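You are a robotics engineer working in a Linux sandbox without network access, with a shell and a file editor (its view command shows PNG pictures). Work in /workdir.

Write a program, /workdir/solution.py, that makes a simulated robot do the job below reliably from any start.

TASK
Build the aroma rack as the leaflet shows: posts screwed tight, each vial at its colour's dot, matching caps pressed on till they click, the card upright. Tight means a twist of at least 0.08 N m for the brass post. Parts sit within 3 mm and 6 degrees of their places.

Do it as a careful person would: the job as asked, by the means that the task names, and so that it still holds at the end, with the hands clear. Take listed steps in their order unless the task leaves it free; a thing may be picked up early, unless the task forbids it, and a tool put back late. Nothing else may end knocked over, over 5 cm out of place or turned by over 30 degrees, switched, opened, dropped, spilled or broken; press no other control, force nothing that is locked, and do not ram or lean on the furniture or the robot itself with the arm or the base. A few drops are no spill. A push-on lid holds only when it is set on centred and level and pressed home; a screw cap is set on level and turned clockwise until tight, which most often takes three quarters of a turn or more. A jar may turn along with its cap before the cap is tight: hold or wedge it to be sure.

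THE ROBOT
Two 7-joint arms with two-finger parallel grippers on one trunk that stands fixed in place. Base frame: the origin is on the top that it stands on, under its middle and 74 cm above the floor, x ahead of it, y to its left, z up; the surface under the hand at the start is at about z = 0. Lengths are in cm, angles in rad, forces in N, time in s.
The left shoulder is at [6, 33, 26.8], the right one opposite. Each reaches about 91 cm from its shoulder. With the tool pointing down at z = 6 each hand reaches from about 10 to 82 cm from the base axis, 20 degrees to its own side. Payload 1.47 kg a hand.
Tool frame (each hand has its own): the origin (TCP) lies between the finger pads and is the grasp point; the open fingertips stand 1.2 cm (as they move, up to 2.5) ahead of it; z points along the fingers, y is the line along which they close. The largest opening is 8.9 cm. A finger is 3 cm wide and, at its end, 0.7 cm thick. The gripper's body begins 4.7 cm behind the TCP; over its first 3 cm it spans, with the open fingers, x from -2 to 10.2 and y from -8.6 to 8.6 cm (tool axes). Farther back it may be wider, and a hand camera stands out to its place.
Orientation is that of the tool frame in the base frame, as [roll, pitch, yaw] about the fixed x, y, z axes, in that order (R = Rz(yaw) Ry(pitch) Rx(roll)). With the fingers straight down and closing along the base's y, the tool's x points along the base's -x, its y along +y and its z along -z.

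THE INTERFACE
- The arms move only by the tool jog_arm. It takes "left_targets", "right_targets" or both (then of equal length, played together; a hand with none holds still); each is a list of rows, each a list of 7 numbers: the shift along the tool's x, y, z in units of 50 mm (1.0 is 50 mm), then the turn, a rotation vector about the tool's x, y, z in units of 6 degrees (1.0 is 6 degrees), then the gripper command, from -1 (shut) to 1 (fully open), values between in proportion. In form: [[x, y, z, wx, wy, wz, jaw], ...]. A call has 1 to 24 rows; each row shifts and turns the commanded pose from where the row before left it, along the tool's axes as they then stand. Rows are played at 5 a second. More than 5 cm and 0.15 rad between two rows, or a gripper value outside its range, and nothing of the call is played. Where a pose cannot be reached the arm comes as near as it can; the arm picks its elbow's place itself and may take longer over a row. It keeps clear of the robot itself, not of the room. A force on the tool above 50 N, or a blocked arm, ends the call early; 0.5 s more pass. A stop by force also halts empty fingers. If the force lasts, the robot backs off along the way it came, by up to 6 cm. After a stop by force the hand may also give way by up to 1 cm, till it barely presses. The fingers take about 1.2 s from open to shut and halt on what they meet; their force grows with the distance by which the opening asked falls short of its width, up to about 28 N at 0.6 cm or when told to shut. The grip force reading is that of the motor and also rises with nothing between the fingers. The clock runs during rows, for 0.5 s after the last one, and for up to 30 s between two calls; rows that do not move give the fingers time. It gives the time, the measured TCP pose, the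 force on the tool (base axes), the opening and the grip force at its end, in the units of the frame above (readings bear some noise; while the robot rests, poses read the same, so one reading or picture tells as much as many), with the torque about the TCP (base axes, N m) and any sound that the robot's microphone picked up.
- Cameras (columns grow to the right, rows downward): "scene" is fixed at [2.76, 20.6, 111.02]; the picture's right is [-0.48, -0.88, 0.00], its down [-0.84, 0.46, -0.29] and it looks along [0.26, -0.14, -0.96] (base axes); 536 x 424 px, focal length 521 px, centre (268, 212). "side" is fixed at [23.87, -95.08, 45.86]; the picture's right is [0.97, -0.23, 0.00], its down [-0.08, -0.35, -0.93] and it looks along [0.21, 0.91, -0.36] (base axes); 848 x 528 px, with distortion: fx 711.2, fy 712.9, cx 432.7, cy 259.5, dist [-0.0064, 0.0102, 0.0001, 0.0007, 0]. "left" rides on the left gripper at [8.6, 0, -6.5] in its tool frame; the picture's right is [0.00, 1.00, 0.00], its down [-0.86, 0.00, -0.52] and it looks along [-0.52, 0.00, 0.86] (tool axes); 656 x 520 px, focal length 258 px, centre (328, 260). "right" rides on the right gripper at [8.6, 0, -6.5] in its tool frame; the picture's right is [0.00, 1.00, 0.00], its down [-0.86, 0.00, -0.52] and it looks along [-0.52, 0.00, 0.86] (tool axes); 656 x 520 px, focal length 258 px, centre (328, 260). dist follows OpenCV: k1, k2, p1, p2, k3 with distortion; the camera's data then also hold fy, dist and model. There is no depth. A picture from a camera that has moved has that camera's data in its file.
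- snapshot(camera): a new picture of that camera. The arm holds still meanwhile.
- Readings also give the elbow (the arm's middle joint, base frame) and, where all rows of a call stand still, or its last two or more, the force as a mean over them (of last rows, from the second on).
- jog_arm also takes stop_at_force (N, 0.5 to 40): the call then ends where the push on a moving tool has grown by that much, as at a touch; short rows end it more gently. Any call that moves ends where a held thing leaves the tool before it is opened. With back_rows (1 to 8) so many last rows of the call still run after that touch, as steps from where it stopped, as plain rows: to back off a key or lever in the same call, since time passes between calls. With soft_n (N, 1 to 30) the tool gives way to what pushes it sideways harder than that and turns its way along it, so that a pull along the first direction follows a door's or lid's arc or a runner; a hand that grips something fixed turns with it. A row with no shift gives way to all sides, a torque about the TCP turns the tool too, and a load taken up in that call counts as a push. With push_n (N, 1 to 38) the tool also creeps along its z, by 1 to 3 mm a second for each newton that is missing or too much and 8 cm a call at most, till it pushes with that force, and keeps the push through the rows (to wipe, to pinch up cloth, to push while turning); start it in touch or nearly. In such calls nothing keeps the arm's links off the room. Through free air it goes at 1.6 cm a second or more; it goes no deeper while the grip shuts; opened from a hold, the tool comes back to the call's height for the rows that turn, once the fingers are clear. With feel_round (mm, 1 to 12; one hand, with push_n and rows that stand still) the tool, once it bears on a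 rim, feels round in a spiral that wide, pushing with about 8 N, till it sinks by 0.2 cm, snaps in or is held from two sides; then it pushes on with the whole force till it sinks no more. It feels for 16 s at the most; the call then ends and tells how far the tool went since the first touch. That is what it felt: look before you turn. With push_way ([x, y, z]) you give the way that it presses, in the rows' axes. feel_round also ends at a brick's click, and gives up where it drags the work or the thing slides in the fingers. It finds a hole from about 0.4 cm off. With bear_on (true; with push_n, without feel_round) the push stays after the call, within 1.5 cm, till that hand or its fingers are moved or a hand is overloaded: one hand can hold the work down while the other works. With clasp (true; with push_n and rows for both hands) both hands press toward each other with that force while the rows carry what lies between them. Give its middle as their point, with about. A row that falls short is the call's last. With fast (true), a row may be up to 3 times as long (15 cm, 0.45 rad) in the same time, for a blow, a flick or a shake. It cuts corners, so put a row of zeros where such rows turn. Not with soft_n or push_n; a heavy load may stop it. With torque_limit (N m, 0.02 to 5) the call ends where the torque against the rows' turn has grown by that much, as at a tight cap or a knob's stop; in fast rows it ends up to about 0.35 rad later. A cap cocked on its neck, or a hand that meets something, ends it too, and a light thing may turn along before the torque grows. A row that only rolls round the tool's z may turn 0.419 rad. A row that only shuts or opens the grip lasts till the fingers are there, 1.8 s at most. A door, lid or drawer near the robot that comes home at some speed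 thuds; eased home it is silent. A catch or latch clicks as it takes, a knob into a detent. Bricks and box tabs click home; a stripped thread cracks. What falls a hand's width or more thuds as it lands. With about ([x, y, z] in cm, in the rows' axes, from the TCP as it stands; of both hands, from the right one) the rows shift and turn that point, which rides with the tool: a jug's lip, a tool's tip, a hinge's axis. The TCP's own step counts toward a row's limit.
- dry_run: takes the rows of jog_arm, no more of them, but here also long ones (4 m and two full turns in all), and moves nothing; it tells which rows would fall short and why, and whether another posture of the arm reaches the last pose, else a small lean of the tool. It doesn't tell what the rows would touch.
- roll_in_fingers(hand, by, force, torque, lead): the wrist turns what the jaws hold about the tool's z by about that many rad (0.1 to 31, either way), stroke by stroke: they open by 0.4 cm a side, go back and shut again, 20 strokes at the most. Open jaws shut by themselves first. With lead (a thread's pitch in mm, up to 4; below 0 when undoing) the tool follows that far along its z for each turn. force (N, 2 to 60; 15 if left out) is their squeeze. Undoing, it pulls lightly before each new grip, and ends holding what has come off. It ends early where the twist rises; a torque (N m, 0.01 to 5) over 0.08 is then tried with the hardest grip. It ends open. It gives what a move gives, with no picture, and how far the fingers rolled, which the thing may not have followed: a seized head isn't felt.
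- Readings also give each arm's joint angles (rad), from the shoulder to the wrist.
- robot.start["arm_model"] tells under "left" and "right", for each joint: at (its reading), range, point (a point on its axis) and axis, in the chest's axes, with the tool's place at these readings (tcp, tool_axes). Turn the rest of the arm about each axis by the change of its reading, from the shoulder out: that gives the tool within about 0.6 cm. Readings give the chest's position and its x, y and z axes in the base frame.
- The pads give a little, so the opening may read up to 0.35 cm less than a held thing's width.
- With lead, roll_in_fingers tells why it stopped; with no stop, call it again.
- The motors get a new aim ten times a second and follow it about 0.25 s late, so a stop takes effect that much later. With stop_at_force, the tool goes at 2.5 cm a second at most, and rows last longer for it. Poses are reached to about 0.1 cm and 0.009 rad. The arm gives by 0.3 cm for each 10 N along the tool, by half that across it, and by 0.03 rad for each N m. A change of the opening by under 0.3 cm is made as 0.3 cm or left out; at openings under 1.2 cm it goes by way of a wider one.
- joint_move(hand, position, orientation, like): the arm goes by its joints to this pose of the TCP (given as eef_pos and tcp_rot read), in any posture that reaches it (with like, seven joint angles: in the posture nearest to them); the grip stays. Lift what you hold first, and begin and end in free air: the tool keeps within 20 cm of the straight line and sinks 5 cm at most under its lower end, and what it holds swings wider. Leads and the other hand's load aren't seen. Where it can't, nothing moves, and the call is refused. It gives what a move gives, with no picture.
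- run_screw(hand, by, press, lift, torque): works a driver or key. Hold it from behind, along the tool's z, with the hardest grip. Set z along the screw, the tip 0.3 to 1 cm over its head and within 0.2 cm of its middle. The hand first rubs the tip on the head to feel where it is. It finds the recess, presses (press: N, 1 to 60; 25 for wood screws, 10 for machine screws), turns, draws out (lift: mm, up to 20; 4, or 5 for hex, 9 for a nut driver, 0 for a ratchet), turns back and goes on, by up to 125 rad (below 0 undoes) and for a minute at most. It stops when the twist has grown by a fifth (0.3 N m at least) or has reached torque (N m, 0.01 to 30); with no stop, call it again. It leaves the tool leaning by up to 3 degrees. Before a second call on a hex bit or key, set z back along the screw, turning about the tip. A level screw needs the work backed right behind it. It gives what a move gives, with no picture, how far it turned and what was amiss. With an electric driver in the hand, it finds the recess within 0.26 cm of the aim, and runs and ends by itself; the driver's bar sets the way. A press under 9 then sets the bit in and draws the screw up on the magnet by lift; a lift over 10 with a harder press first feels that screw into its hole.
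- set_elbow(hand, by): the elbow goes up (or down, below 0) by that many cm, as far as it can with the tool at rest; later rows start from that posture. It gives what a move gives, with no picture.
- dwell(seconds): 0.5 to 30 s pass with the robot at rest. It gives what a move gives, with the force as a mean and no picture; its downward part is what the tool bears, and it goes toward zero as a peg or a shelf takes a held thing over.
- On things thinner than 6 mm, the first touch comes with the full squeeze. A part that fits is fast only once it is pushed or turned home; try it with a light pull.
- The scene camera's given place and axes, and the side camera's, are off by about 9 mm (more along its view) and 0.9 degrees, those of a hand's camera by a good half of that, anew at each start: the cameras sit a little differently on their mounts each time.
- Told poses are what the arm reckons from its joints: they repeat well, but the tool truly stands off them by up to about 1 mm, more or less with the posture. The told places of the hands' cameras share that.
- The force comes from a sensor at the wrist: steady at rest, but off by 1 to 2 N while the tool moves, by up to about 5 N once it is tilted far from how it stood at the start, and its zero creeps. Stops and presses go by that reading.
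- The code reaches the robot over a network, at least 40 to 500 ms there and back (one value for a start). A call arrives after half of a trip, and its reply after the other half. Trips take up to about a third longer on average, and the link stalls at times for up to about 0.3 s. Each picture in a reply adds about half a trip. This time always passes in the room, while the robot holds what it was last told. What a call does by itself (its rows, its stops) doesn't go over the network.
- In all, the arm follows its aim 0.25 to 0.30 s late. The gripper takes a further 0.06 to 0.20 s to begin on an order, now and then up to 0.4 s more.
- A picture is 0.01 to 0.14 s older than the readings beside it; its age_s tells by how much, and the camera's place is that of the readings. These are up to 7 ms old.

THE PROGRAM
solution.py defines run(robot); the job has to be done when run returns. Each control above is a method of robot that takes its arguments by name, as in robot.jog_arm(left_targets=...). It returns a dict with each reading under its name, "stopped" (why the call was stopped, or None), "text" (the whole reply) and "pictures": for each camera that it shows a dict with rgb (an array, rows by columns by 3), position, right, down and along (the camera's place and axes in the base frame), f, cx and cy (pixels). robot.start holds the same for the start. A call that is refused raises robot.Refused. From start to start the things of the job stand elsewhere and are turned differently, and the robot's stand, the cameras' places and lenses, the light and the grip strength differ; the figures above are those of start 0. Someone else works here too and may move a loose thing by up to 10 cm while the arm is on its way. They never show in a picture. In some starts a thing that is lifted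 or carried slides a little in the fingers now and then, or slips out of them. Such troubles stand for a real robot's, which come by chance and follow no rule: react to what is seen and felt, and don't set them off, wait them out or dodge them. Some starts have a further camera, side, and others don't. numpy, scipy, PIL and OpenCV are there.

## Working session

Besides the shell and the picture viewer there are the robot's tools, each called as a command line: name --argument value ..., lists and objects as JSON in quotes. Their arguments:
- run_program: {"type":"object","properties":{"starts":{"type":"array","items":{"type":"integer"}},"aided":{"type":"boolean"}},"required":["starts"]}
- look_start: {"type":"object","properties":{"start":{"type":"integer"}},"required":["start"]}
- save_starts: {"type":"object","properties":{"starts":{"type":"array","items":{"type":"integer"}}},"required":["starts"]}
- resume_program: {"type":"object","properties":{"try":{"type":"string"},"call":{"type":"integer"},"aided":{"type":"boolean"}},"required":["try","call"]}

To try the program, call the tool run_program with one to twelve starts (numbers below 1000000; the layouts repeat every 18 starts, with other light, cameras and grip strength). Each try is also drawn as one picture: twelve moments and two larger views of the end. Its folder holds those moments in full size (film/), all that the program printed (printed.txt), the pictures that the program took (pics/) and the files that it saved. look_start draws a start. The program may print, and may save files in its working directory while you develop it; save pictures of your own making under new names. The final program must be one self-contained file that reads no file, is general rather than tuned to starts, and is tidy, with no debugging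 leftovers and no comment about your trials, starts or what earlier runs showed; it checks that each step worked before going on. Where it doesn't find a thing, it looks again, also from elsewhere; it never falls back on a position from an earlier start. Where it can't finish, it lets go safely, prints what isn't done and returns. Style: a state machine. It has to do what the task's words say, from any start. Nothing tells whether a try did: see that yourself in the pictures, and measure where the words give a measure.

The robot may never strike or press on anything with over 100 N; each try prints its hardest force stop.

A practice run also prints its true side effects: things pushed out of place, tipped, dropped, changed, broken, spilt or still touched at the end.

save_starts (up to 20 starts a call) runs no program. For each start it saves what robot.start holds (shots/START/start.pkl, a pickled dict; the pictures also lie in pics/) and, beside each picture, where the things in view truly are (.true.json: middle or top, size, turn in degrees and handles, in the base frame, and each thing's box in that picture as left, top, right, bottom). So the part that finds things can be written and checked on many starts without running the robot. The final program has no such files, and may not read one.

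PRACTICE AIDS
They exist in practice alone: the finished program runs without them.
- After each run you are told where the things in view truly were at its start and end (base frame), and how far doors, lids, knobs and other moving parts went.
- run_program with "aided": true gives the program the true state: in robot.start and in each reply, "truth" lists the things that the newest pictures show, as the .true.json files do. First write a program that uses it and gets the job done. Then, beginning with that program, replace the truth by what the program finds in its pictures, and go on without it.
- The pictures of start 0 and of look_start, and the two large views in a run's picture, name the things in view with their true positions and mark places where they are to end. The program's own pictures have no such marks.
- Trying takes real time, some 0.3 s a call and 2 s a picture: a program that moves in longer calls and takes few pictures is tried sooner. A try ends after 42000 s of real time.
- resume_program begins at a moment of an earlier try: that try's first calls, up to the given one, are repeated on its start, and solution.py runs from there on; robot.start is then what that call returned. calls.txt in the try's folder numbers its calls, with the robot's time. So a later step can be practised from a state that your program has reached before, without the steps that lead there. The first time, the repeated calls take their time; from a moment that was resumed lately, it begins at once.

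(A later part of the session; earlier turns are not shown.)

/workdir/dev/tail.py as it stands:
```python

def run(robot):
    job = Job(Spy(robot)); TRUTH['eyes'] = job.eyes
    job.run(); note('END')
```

run_program --starts '[15,11]' --aided true

```text
start 15: the program ran to its end; ended at 855 s after 305 calls; force stops 0; side effects: aroma cherry is still touched; picture: runs/018_start15/film.png
truly, at the start (base frame, cm): aroma rack base middle [21.1, 7.5, 2.6], turned 82.0 degrees; holed rail middle [47.9, 18.7, 1.4], turned -157.0 degrees; cherry vial middle [33.2, 32.2, 5.8], turned -90.0 degrees; lemon vial middle [30.2, 39.2, 5.8], turned -90.0 degrees; mint vial middle [40.2, 32.2, 5.8], turned -90.0 degrees; violet vial middle [23.2, 39.2, 5.8], turned -90.0 degrees; pepper vial middle [37.2, 39.2, 5.8], turned -90.0 degrees; key card middle [45.2, -20.8, 5.4], turned -90.0 degrees; brass post middle [18.2, 30.7, 1.4], turned -180.0 degrees; brass post middle [15.7, -13.5, 0.8], turned -34.0 degrees; red vial cap middle [30.2, -24.8, 1.8], turned -90.0 degrees; yellow vial cap middle [34.9, -19.6, 1.8], turned 56.0 degrees; green vial cap middle [39.6, -25.2, 1.8], turned 82.0 degrees; purple vial cap middle [41.5, -16.9, 1.8], turned 104.0 degrees; black vial cap middle [24.5, -30.0, 1.8], turned -152.0 degrees; beige work board middle [35.7, 7.2, 1.6], turned -90.0 degrees
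truly, at the end (base frame, cm): aroma rack base middle [27.8, 7.2, 2.6], turned 100.0 degrees; holed rail middle [28.2, 3.1, 7.8], turned 100.0 degrees; cherry vial middle [33.2, 32.2, 18.1], turned -97.0 degrees; lemon vial middle [30.2, 39.2, 5.8], turned -90.0 degrees; mint vial middle [40.2, 32.2, 5.8], turned -90.0 degrees; violet vial middle [23.2, 39.2, 5.8], turned -90.0 degrees; pepper vial middle [37.2, 39.2, 5.8], turned -90.0 degrees; key card middle [45.2, -20.8, 5.4], turned -90.0 degrees; brass post middle [30.4, -9.2, 5.9], turned -89.0 degrees; brass post middle [26.0, 15.6, 6.0], turned 54.0 degrees; red vial cap middle [30.2, -24.8, 1.8], turned -90.0 degrees; yellow vial cap middle [34.9, -19.6, 1.8], turned 56.0 degrees; green vial cap middle [39.6, -25.2, 1.8], turned 82.0 degrees; purple vial cap middle [41.5, -16.9, 1.8], turned 104.0 degrees; black vial cap middle [24.5, -30.0, 1.8], turned -152.0 degrees; beige work board middle [35.7, 7.2, 1.6], turned -90.0 degrees
d 0.67 [ 0.02 -0.    0.  ] [ 0.06 -0.03  0.  ] 2.39 | err [-0.03  0.08 -0.02] tilt 0 est 0.3 true in hand [ 0.01 -0.02  4.64]
[272 749s p78] in hand 0.64 [-0. -0. -0.] [ 0.   -0.01  0.  ] 2.39 | err [0.04 0.04 0.07] tilt 0 est 0.3 true in hand [ 0.03 -0.01  4.77]
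[275 758s p79] in hand 0.77 [-0.01 -0.    0.  ] [ 0.01 -0.05  0.  ] 2.39 | err [0.06 0.05 0.07] tilt 0 est 0.1 true in hand [-0.07 -0.02  4.7 ]
[275 758s p79] confirm base 0.87 [-0.03 -0.06  0.  ] | err [ 0.02  0.04 -0.58] tilt 0 est 0.0
[277 761s p80] in hand 0.76 [-0.01 -0.   -0.  ] [ 0.01 -0.05  0.  ] 2.39 | err [ 0.09 -0.01  0.08] tilt 0 est 0.1 true in hand [ 0.02 -0.06  4.72]
[277 761s p80] confirm base 0.86 [0.01 0.04 0.  ] | err [ 0.03  0.08 -0.58] tilt 0 est 0.0
[279 769s p80] lowered (0, 0) [ 0.05 -0.05  0.41] [ 0.1 -0.4  0. ] left joints allow a turn about the tool's z of: [5.411, -0.698] 
[282 780s p80] lowered (1, 0) [-0.02 -0.03  0.42] [-0.1 -1.1  0.4] left joints allow a turn about the tool's z of: [5.411, -0.698] 
[285 790s p80] lowered (-1, 0) [-0.03 -0.    0.42] [-0.3 -0.3  0.3] left joints allow a turn about the tool's z of: [5.411, -0.698] 
[288 801s p80] lowered (0, 1) [0.01 0.14 0.41] [-0.7 -0.3  0.4] left joints allow a turn about the tool's z of: [5.411, -0.698] 
[291 812s p80] lowered (0, -1) [0.04 0.   0.42] [-0.3 -0.2  0.5] left joints allow a turn about the tool's z of: [5.411, -0.698] 
[294 822s p80] lowered (2, 0) [ 0.03 -0.01  0.41] [-0.2 -2.6  0.3] left joints allow a turn about the tool's z of: [5.411, -0.698] 
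[297 832s p80] lowered (-2, 0) [-0.01  0.07  1.04] [ 0.1 -0.5  0. ] left joints allow a turn about the tool's z of: [5.411, -0.698] 
[298 836s p80] TROUBLE insert the red vial does not go into its seat 
[302 845s p81] in hand 0.64 [-0.01 -0.    0.01] [ 0.   -0.08  0.  ] 2.39 | err [-0.05  0.    0.04] tilt 1 est 0.6 true in hand [-0.08 -0.01  4.7 ]
[303 852s p81] TROUBLE recover the left hand was stopped: stopped in row 5 (left hand): the force on the tool changed by as much as was asked; the commanded pose now lies on the row's line, as far along as the tool got 
joint_move was refused: it found no way there; nothing moved
Not done (the left hand was stopped: stopped in row 5 (left hand): the force on the tool changed by as much as was asked; the commanded pose now lies on the row's line, as far along as the tool got): red vial, yellow vial, green vial, purple vial, black vial, red cap, yellow cap, green cap, purple cap, black cap, card.
[305 854s p81] END

start 11: the program ran to its end; ended at 1714 s after 731 calls; force stops 0; side effects: none; picture: runs/018_start11/film.png
truly, at the start (base frame, cm): aroma rack base middle [18.9, -2.1, 2.6], turned -118.0 degrees; holed rail middle [52.7, -13.8, 1.3], turned 176.0 degrees; cherry vial middle [33.2, 22.2, 5.8], turned -90.0 degrees; lemon vial middle [30.2, 29.2, 5.8], turned -90.0 degrees; mint vial middle [40.2, 22.2, 5.8], turned -90.0 degrees; violet vial middle [23.2, 29.2, 5.8], turned -90.0 degrees; pepper vial middle [37.2, 29.2, 5.8], turned -90.0 degrees; key card middle [45.2, -30.8, 5.4], turned -90.0 degrees; brass post middle [21.2, 21.8, 1.7], turned 180.0 degrees; brass post middle [27.6, -24.7, 1.7], turned -123.0 degrees; red vial cap middle [30.2, -34.8, 1.8], turned -90.0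 degrees; yellow vial cap middle [34.5, -29.9, 1.8], turned -72.0 degrees; green vial cap middle [41.8, -35.1, 1.8], turned 153.0 degrees; purple vial cap middle [40.0, -26.7, 1.8], turned 163.0 degrees; black vial cap middle [25.6, -36.0, 1.8], turned -130.0 degrees; beige work board middle [35.7, -2.8, 1.6], turned -90.0 degrees
truly, at the end (base frame, cm): aroma rack base middle [29.6, -0.8, 2.6], turned -90.0 degrees; holed rail middle [29.9, 3.3, 7.8], turned -90.0 degrees; cherry vial middle [33.1, 22.2, 5.8], turned -79.0 degrees; lemon vial middle [30.2, 29.2, 5.8], turned -90.0 degrees; mint vial middle [40.2, 22.2, 5.8], turned -90.0 degrees; violet vial middle [23.2, 29.2, 5.8], turned -90.0 degrees; pepper vial middle [37.2, 29.2, 5.8], turned -90.0 degrees; key card middle [45.2, -30.8, 5.4], turned -90.0 degrees; brass post middle [29.8, -9.4, 5.9], turned 121.0 degrees; brass post middle [29.9, 15.8, 6.0], turned -99.0 degrees; red vial cap middle [30.2, -34.8, 1.8], turned -90.0 degrees; yellow vial cap middle [34.5, -29.9, 1.8], turned -72.0 degrees; green vial cap middle [41.8, -35.1, 1.8], turned 153.0 degrees; purple vial cap middle [40.0, -26.7, 1.8], turned 163.0 degrees; black vial cap middle [25.6, -36.0, 1.8], turned -130.0 degrees
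3
[689 1615s p147] confirm red vial 0.72 [ 0.03  0.   -0.  ] | err [-0.02  0.   -0.02] tilt 0 est 0.3
[691 1619s p147] grip 2.36 28.10 [-0.49  0.77  0.55] 
[692 1619s p148] in hand 0.66 [-0.05  0.09 -0.  ] [ 0.05  0.03 -0.  ] 2.36 | err [ 0.01 -0.01 -0.02] tilt 1 est 0.4 true in hand [-0.05 -0.03  4.63]
[695 1623s p149] in hand 0.67 [ 0.    0.   -0.02] [ 0.01  0.01 -0.  ] 2.36 | err [0.01 0.04 0.08] tilt 1 est 0.3 true in hand [-0.03  0.04  4.74]
[698 1626s p150] in hand 0.68 [ 0.  0. -0.] [ 0.01  0.01 -0.  ] 2.36 | err [ 0.05  0.01 -0.  ] tilt 1 est 0.1 true in hand [-0.04 -0.    4.65]
[698 1626s p150] confirm base 0.65 [0.14 0.04 0.  ] | err [ 0.18  0.07 -0.6 ] tilt 0 est 0.0
[700 1628s p151] in hand 0.67 [0. 0. 0.] [ 0.01  0.01 -0.  ] 2.36 | err [ 0.03 -0.02  0.01] tilt 1 est 0.1 true in hand [-0.05  0.02  4.62]
[700 1628s p151] confirm base 0.27 [ 0.03 -0.02  0.  ] | err [ 0.21  0.05 -0.6 ] tilt 0 est 0.0
[702 1635s p151] lowered (0, 0) [-0.05 -0.04  0.74] [-0.5  0.5  1.3] left joints allow a turn about the tool's z of: [3.84, -4.014] 
[705 1644s p151] lowered (1, 0) [-0.   -0.02  1.3 ] [-0.1  0.6 -0.2] left joints allow a turn about the tool's z of: [3.84, -4.014] 
[708 1654s p151] lowered (-1, 0) [-0.01  0.01  0.72] [-0.5  0.5  1.1] left joints allow a turn about the tool's z of: [3.84, -4.014] 
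[711 1663s p151] lowered (0, 1) [-0.02  0.03  0.71] [-0.3  0.6  1. ] left joints allow a turn about the tool's z of: [3.84, -3.84] 
[714 1673s p151] lowered (0, -1) [-0.03 -0.07  0.69] [-0.4  0.1  0.5] left joints allow a turn about the tool's z of: [3.84, -4.014] 
[717 1682s p151] lowered (2, 0) [-0.05  0.04  0.7 ] [-0.6  0.9  0.6] left joints allow a turn about the tool's z of: [3.84, -4.014] 
[720 1692s p151] lowered (-2, 0) [-0.01  0.01  0.68] [-0.3 -0.9  0.2] left joints allow a turn about the tool's z of: [3.84, -4.014] 
[721 1695s p151] TROUBLE insert the red vial does not go into its seat 
[725 1699s p152] in hand 0.69 [-0.01  0.    0.2 ] [-0.   -0.05 -0.  ] 2.36 | err [ 0.04 -0.01  0.11] tilt 0 est 0.3 true in hand [-0.08  0.01  4.95]
[727 1706s p152] set down True [-0.03 -0.01  0.05] [-0.5  0.8  0.8] 
[730 1710s p153] confirm red vial 0.73 [-0.04 -0.04 -0.  ] | err [ 0.04 -0.03 -0.02] tilt 0 est 0.3
[730 1710s p153] TROUBLE choose the red vial could not be fitted 
Not done (the red vial could not be fitted): red vial, yellow vial, green vial, purple vial, black vial, red cap, yellow cap, green cap, purple cap, black cap, card.
[731 1714s p153] END
```

```bash
cd /workdir; ls; wc -l src/*.py dev/*.py; cat dev/build.sh; cat runs/018_start15/printed.txt | cut -c1-260 | head -200
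```

```text
data
dev
pics
runs
shots
solution.py
src
start0
v
   121 src/a_head.py
   127 src/b_arm.py
   203 src/c_world.py
   170 src/d_plan.py
   137 src/e_body.py
   226 src/f_see.py
   320 src/g_find.py
   203 src/h_eyes.py
   231 src/i_grip.py
   117 src/j_hands.py
    72 src/k_fit.py
   160 src/z_job.py
    46 dev/ds.py
     2 dev/end.py
    53 dev/geo.py
     8 dev/grips.py
     9 dev/last.py
  2126 dev/lib.py
     5 dev/mk.py
    39 dev/note.py
    40 dev/p2.py
    50 dev/p3.py
    27 dev/p4.py
    62 dev/p5.py
    37 dev/probe.py
    10 dev/t1.py
    17 dev/t10.py
    12 dev/t11.py
    31 dev/t12.py
    26 dev/t13.py
    25 dev/t14.py
    22 dev/t15.py
    30 dev/t16.py
    20 dev/t17.py
    12 dev/t18.py
     7 dev/t19.py
    19 dev/t2.py
    27 dev/t3.py
    20 dev/t4.py
    16 dev/t5.py
     9 dev/t6.py
    10 dev/t7.py
    28 dev/t8.py
    51 dev/t9.py
     4 dev/tail.py
    24 dev/viz.py
  5011 total
#!/bin/bash
# build.sh dev | final | file
cd /workdir; cat src/[a-z]_*.py dev/note.py > dev/lib.py
if [ "$1" = final ]; then python dev/strip.py; elif [ "$1" = dev ]; then cat dev/lib.py dev/tail.py > solution.py; else cat dev/lib.py $1 > solution.py; fi
python -c "import ast;ast.parse(open('solution.py').read())"
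[22 48s p6] visit the left arm has no free way 
[85 166s p24] calibrated 0.84 12 [-0.4  -0.28  0.36  0.13 -0.16  0.2 ] [ 0.32  0.01 -0.4   0.51 -0.34  0.48] | err [ 0.03  0.08 -0.55] tilt 0 est 0.0
[85 166s p24] PLAN base [[-0.    0.    1.  ]
 [27.73  7.23  0.9 ]] right 0.56 0.00 0.00 6.00 
[88 201s p25] confirm base 0.82 [-0.03  0.    0.  ] | err [ 0.    0.09 -0.55] tilt 0 est 0.0
[91 208s p26] confirm base 0.82 [0. 0. 0.] | err [ 0.01  0.09 -0.54] tilt 0 est 0.0
[92 211s p26] grip 7.81 27.90 [ 0.02 -0.23  0.52] 
[93 211s p27] in hand 0.78 [-0.04  0.03 -0.  ] [-0.03  0.01  0.07] 7.81 | err [ 0.    0.06 -0.57] tilt 0 est 0.1 true in hand [-1.1  -0.01  0.36]
[96 215s p28] in hand 0.81 [ 0.    0.   -0.02] [ 0.02 -0.02 -0.  ] 7.81 | err [-0.02  0.05 -0.59] tilt 0 est 0.1 true in hand [-1.08 -0.    0.34]
[99 219s p29] in hand 0.79 [ 0.  0. -0.] [0.02 0.01 0.  ] 7.81 | err [ 0.02 -0.   -0.6 ] tilt 0 est 0.3 true in hand [-1.   -0.03  0.3 ]
[101 225s p29] set down True [ 0.01 -0.    0.06] [-0.3  0.1 -3.4] 
[104 229s p30] confirm base 0.80 [ 0.02 -0.    0.01] | err [ 0.05  0.03 -0.59] tilt 0 est 0.0
[110 237s p32] confirm post 1 0.78 [ 0. -0. -0.] | err [0.04 0.04 0.09] tilt 77 est 77.1
[110 237s p32] PLAN post 1 [[-0.    0.    1.  ]
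 [35.72 23.25  0.9 ]] right 0.19 0.00 0.03 12.44 
[114 246s p33] confirm post 1 0.64 [ 0.03 -0.03 -0.01] | err [0.07 0.03 0.09] tilt 77 est 77.0
[117 255s p34] confirm post 1 0.54 [-0.01  0.02  0.02] | err [0.06 0.04 0.11] tilt 77 est 77.1
[118 258s p34] grip 1.60 27.60 [ 0.05 -0.16 -0.14] 
[119 258s p35] in hand 0.56 [-0.01  0.02 -0.  ] [-0.02 -0.04 -0.03] 1.60 | err [0.05 0.09 0.13] tilt 77 est 77.1 true in hand [0.35 0.06 2.37]
[122 263s p36] in hand 0.63 [ 0.    0.   -0.01] [-0.    0.02 -0.  ] 1.60 | err [0.05 0.08 0.19] tilt 77 est 77.1 true in hand [0.37 0.04 2.45]
[125 271s p37] in hand 0.72 [0. 0. 0.] [-0.    0.04  0.  ] 1.60 | err [ 0.02 -0.01  0.15] tilt 0 est 0.0 true in hand [0.3  0.01 2.41]
[127 280s p37] set down True [-0.01  0.    0.09] [-0.2 -0.5  0.4] 
[130 284s p38] confirm post 1 0.62 [-0.12  0.04 -0.  ] | err [ 0.01  0.09 -0.  ] tilt 0 est 0.1
[130 284s p38] PLAN post 1 seat right 0.00 0.00 0.00 12.44 
[133 294s p39] confirm post 1 0.70 [-0.    0.07 -0.  ] | err [ 0.01  0.15 -0.  ] tilt 0 est 0.1
[136 304s p40] confirm post 1 0.74 [-0.02  0.04  0.  ] | err [-0.01  0.19  0.  ] tilt 0 est 0.1
[137 307s p40] grip 1.60 27.60 [-0.15 -0.15 -0.05] 
[138 307s p41] in hand 0.69 [ 0.    0.03 -0.  ] [-0.07  0.04 -0.  ] 1.60 | err [ 0.01  0.12 -0.  ] tilt 1 est 0.1 true in hand [0.07 0.03 1.4 ]
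[141 312s p42] in hand 0.66 [0.   0.   0.01] [-0.01  0.04 -0.  ] 1.60 | err [ 0.01  0.14 -0.03] tilt 0 est 0.1 true in hand [0.06 0.01 1.43]
[144 319s p43] in hand 0.67 [ 0.    0.   -0.02] [-0.01  0.04 -0.  ] 1.60 | err [ 0.04 -0.16 -0.01] tilt 0 est 0.1 true in hand [ 0.15 -0.01  1.39]
[144 319s p43] confirm base 0.85 [ 0.04 -0.01  0.  ] | err [ 0.03  0.05 -0.59] tilt 0 est 0.0
[146 322s p44] in hand 0.69 [ 0.  0. -0.] [-0.01  0.02 -0.  ] 1.60 | err [-0.01 -0.11 -0.06] tilt 0 est 0.1 true in hand [0.16 0.02 1.29]
[146 322s p44] confirm base 0.82 [-0.01  0.04  0.  ] | err [ 0.02  0.1  -0.59] tilt 0 est 0.0
[148 327s p44] lowered (0, 0) [ 0.02 -0.09  0.69] [ 1.  -1.5 -1. ] right joints allow a turn about the tool's z of: [4.189, -2.094] 
[149 390s p44] roll None fingers rolled: 19.548 | strokes: 7 [ 0.05 -0.05 -0.37] [ 0.2  -0.18  0.6   2.71  0.19  0.58  2.73] 
[150 436s p44] roll the twist at the wrist rose to the torque asked for fingers rolled: 8.552 | strokes: 5 | stopped: the twist at the wrist rose to the torque asked for [ 0.02 -0.09 -0.55] [ 0.27 -0.16  0.52  2.71  0.15  0.57  1.71] 
[154 445s p45] confirm base 0.85 [ 0.04 -0.07  0.  ] | err [ 0.06  0.02 -0.59] tilt 0 est 0.0
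[154 445s p45] verify 0.77 [ 0.01 -0.05 -0.  ] | err [ 0.06 -0.02  0.02] tilt 0 est 0.1
[164 466s p47] confirm post 2 0.81 [ 0. -0.  0.] | err [0.02 0.06 0.05] tilt 90 est 89.8
[164 466s p47] PLAN post 2 [[-0.    0.    1.  ]
 [35.75 23.28  0.9 ]] right 0.20 0.00 0.01 6.00 
[170 480s p48] confirm post 2 0.82 [ 0.02 -0.   -0.  ] | err [0.04 0.05 0.04] tilt 90 est 89.9
[173 486s p49] confirm post 2 0.74 [ 0.   -0.01  0.01] | err [0.04 0.05 0.05] tilt 90 est 89.9
[174 489s p49] grip 1.56 27.60 [ 0.19 -0.1  -0.08] 
[175 489s p50] in hand 0.57 [-0.01  0.04 -0.  ] [-0.02 -0.03  0.  ] 1.56 | err [0.01 0.05 0.05] tilt 90 est 89.9 true in hand [ 0.36 -0.03  2.4 ]
[177 493s p50] TROUBLE take the right hand was stopped: stopped in row 1 (right hand): the held thing left the tool; the commanded pose is now the measured one 
[183 502s p52] detect post 2 0.50 [ 13.09 -16.04   0.77] | err [-0.32 -0.51 -0.04] tilt 90 est 90.2
[192 522s p54] confirm post 2 0.82 [0. 0. 0.] | err [0.05 0.04 0.04] tilt 90 est 89.9
[192 522s p54] PLAN post 2 [[-0.    0.    1.  ]
 [35.76 23.23  0.9 ]] right 0.20 0.00 0.01 6.00 
[198 535s p55] confirm post 2 0.83 [-0.01 -0.02 -0.  ] | err [0.03 0.02 0.04] tilt 90 est 90.1
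[201 542s p56] confirm post 2 0.71 [0.   0.   0.01] | err [0.04 0.02 0.05] tilt 90 est 90.1
[202 545s p56] grip 1.56 27.40 [ 0.03 -0.18 -0.1 ] 
[203 545s p57] in hand 0.55 [-0.04  0.   -0.  ] [-0.02 -0.01 -0.03] 1.56 | err [-0.01  0.03  0.02] tilt 90 est 90.1 true in hand [ 0.39 -0.    2.41]
[206 549s p58] in hand 0.63 [ 0.    0.   -0.03] [-0.    0.01 -0.  ] 1.56 | err [0.   0.06 0.06] tilt 90 est 90.1 true in hand [ 0.34 -0.01  2.38]
[209 556s p59] in hand 0.67 [ 0.  0. -0.] [-0.    0.09 -0.  ] 1.56 | err [ 0.06 -0.04  0.03] tilt 0 est 0.3 true in hand [0.41 0.02 2.4 ]
[211 565s p59] set down True [-0.02  0.01  0.06] [ 0.3 -0.7  0.4] 
[214 570s p60] confirm post 2 0.62 [-0.07  0.03 -0.  ] | err [-0.01  0.06  0.  ] tilt 0 est 0.1
[214 570s p60] PLAN post 2 seat right 0.05 0.00 0.00 12.44 
[217 578s p61] confirm post 2 0.66 [-0.05  0.06 -0.  ] | err [-0.06  0.12 -0.  ] tilt 0 est 0.1
[220 588s p62] confirm post 2 0.73 [-0.02  0.03  0.  ] | err [-0.08  0.15  0.  ] tilt 0 est 0.1
[221 590s p62] grip 1.56 28.00 [ 0.24 -0.24 -0.23] 
[222 590s p63] in hand 0.74 [-0.02 -0.01 -0.  ] [0.01 0.02 0.  ] 1.56 | err [-0.06  0.12 -0.03] tilt 0 est 0.1 true in hand [0.09 0.01 1.43]
[225 596s p64] in hand 0.81 [ 0.    0.   -0.01] [-0.01  0.04 -0.  ] 1.56 | err [-0.08  0.1  -0.01] tilt 0 est 0.1 true in hand [ 0.07 -0.02  1.42]
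[228 600s p65] in hand 0.50 [0. 0. 0.] [ 0.    0.05 -0.  ] 1.56 | err [ 0.02  0.1  -0.02] tilt 1 est 0.5 true in hand [0.05 0.04 1.4 ]
[228 600s p65] confirm base 0.87 [0.05 0.01 0.  ] | err [ 0.05  0.03 -0.59] tilt 0 est 0.0
[230 604s p66] in hand 0.78 [ 0.    0.   -0.01] [ 0.    0.03 -0.  ] 1.56 | err [-0.01  0.2   0.03] tilt 0 est 0.3 true in hand [ 0.13 -0.    1.43]
[230 604s p66] confirm base 0.85 [0.02 0.02 0.  ] | err [ 0.07  0.04 -0.58] tilt 0 est 0.0
[232 608s p66] lowered (0, 0) [-0.06  0.01  0.4 ] [0.4 0.1 0.1] right joints allow a turn about the tool's z of: [1.222, -5.934] 
[233 669s p66] roll None fingers rolled: 16.581 | strokes: 6 [ 0.07 -0.11 -0.27] [ 1.52  0.41 -0.36  2.    0.2   0.76  3.06] 
[237 675s p67] confirm base 0.88 [ 0.06 -0.06  0.  ] | err [ 0.03  0.08 -0.58] tilt 0 est 0.0
[237 675s p67] verify 0.71 [-0.03  0.13  0.  ] | err [ 0.02  0.14 -0.09] tilt 0 est 0.1
[237 675s p67] PLAN rail seat right 0.01 0.00 0.01 12.41 
[240 682s p68] confirm rail 0.91 [ 0.03 -0.    0.  ] | err [ 0.05  0.02 -0.01] tilt 0 est 0.2
[243 691s p69] confirm rail 0.80 [-0.02 -0.    0.01] | err [ 0.04  0.02 -0.  ] tilt 0 est 0.2
[245 696s p69] grip 4.01 27.70 [ 0.41 -0.28 -0.13] 
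[246 696s p70] in hand 0.72 [-0.07  0.   -0.  ] [-0.01 -0.22 -0.02] 4.01 | err [-0.08  0.04 -0.01] tilt 0 est 0.2 true in hand [-0.02  0.02  2.09]
[249 701s p71] in hand 0.69 [-0.    0.   -0.02] [-0.   -0.02  0.05] 4.01 | err [0.   0.01 0.02] tilt 0 est 0.2 true in hand [-0.01 -0.02  2.13]
[252 707s p72] in hand 0.72 [ 0. -0. -0.] [0.   0.07 0.  ] 4.01 | err [0.03 0.07 0.04] tilt 0 est 0.2 true in hand [-0.04 -0.01  2.09]
[254 710s p73] in hand 0.75 [ 0.   -0.   -0.01] [0.   0.07 0.03] 4.01 | err [0.05 0.04 0.07] tilt 0 est 0.2 true in hand [-0.06  0.03  2.09]
[254 710s p73] confirm base 0.32 [-0.05 -0.01 -0.  ] | err [-0.02  0.07 -0.58] tilt 0 est 0.0
[256 715s p73] lowered (0, 0) [0.01 0.05 0.13] [ 0.1 -0.6  1. ] right joints allow a turn about the tool's z of: [0.524, -5.411] 
[259 719s p74] confirm base 0.72 [0.08 0.03 0.  ] | err [ 0.05  0.1  -0.58] tilt 0 est 0.0
[259 719s p74] verify 0.67 [0.01 0.06 0.01] | err [ 0.05  0.07 -0.02] tilt 0 est 0.0
[259 719s p74] PLAN red vial seat left 0.12 0.00 0.00 12.41 
[264 731s p75] confirm red vial 0.82 [ 0.02 -0.   -0.  ] | err [ 0.04  0.06 -0.01] tilt 0 est 0.2
[267 741s p76] confirm red vial 0.73 [-0.02 -0.01 -0.  ] | err [ 0.02  0.05 -0.02] tilt 0 est 0.3
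[268 744s p76] grip 2.39 27.90 [-0.03 -0.27 -0.02] 
[269 744s p77] in hand 0.67 [ 0.02 -0.    0.  ] [ 0.06 -0.03  0.  ] 2.39 | err [-0.03  0.08 -0.02] tilt 0 est 0.3 true in hand [ 0.01 -0.02  4.64]
[272 749s p78] in hand 0.64 [-0. -0. -0.] [ 0.   -0.01  0.  ] 2.39 | err [0.04 0.04 0.07] tilt 0 est 0.3 true in hand [ 0.03 -0.01  4.77]
[275 758s p79] in hand 0.77 [-0.01 -0.    0.  ] [ 0.01 -0.05  0.  ] 2.39 | err [0.06 0.05 0.07] tilt 0 est 0.1 true in hand [-0.07 -0.02  4.7 ]
[275 758s p79] confirm base 0.87 [-0.03 -0.06  0.  ] | err [ 0.02  0.04 -0.58] tilt 0 est 0.0
[277 761s p80] in hand 0.76 [-0.01 -0.   -0.  ] [ 0.01 -0.05  0.  ] 2.39 | err [ 0.09 -0.01  0.08] tilt 0 est 0.1 true in hand [ 0.02 -0.06  4.72]
[277 761s p80] confirm base 0.86 [0.01 0.04 0.  ] | err [ 0.03  0.08 -0.58] tilt 0 est 0.0
[279 769s p80] lowered (0, 0) [ 0.05 -0.05  0.41] [ 0.1 -0.4  0. ] left joints allow a turn about the tool's z of: [5.411, -0.698] 
[282 780s p80] lowered (1, 0) [-0.02 -0.03  0.42] [-0.1 -1.1  0.4] left joints allow a turn about the tool's z of: [5.411, -0.698] 
[285 790s p80] lowered (-1, 0) [-0.03 -0.    0.42] [-0.3 -0.3  0.3] left joints allow a turn about the tool's z of: [5.411, -0.698] 
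[288 801s p80] lowered (0, 1) [0.01 0.14 0.41] [-0.7 -0.3  0.4] left joints allow a turn about the tool's z of: [5.411, -0.698] 
[291 812s p80] lowered (0, -1) [0.04 0.   0.42] [-0.3 -0.2  0.5] left joints allow a turn about the tool's z of: [5.411, -0.698] 
[294 822s p80] lowered (2, 0) [ 0.03 -0.01  0.41] [-0.2 -2.6  0.3] left joints allow a turn about the tool's z of: [5.411, -0.698] 
[297 832s p80] lowered (-2, 0) [-0.01  0.07  1.04] [ 0.1 -0.5  0. ] left joints allow a turn about the tool's z of: [5.411, -0.698] 
[298 836s p80] TROUBLE insert the red vial does not go into its seat 
[302 845s p81] in hand 0.64 [-0.01 -0.    0.01] [ 0.   -0.08  0.  ] 2.39 | err [-0.05  0.    0.04] tilt 1 est 0.6 true in hand [-0.08 -0.01  4.7 ]
[303 852s p81] TROUBLE recover the left hand was stopped: stopped in row 5 (left hand): the force on the tool changed by as much as was asked; the commanded pose now lies on the row's line, as far along as the tool got 
joint_move was refused: it found no way there; nothing moved
Not done (the left hand was stopped: stopped in row 5 (left hand): the force on the tool changed by as much as was asked; the commanded pose now lies on the row's line, as far along as the tool got): red vial, yellow vial, green vial, purple vial, black vial, 
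[305 854s p81] END 
```

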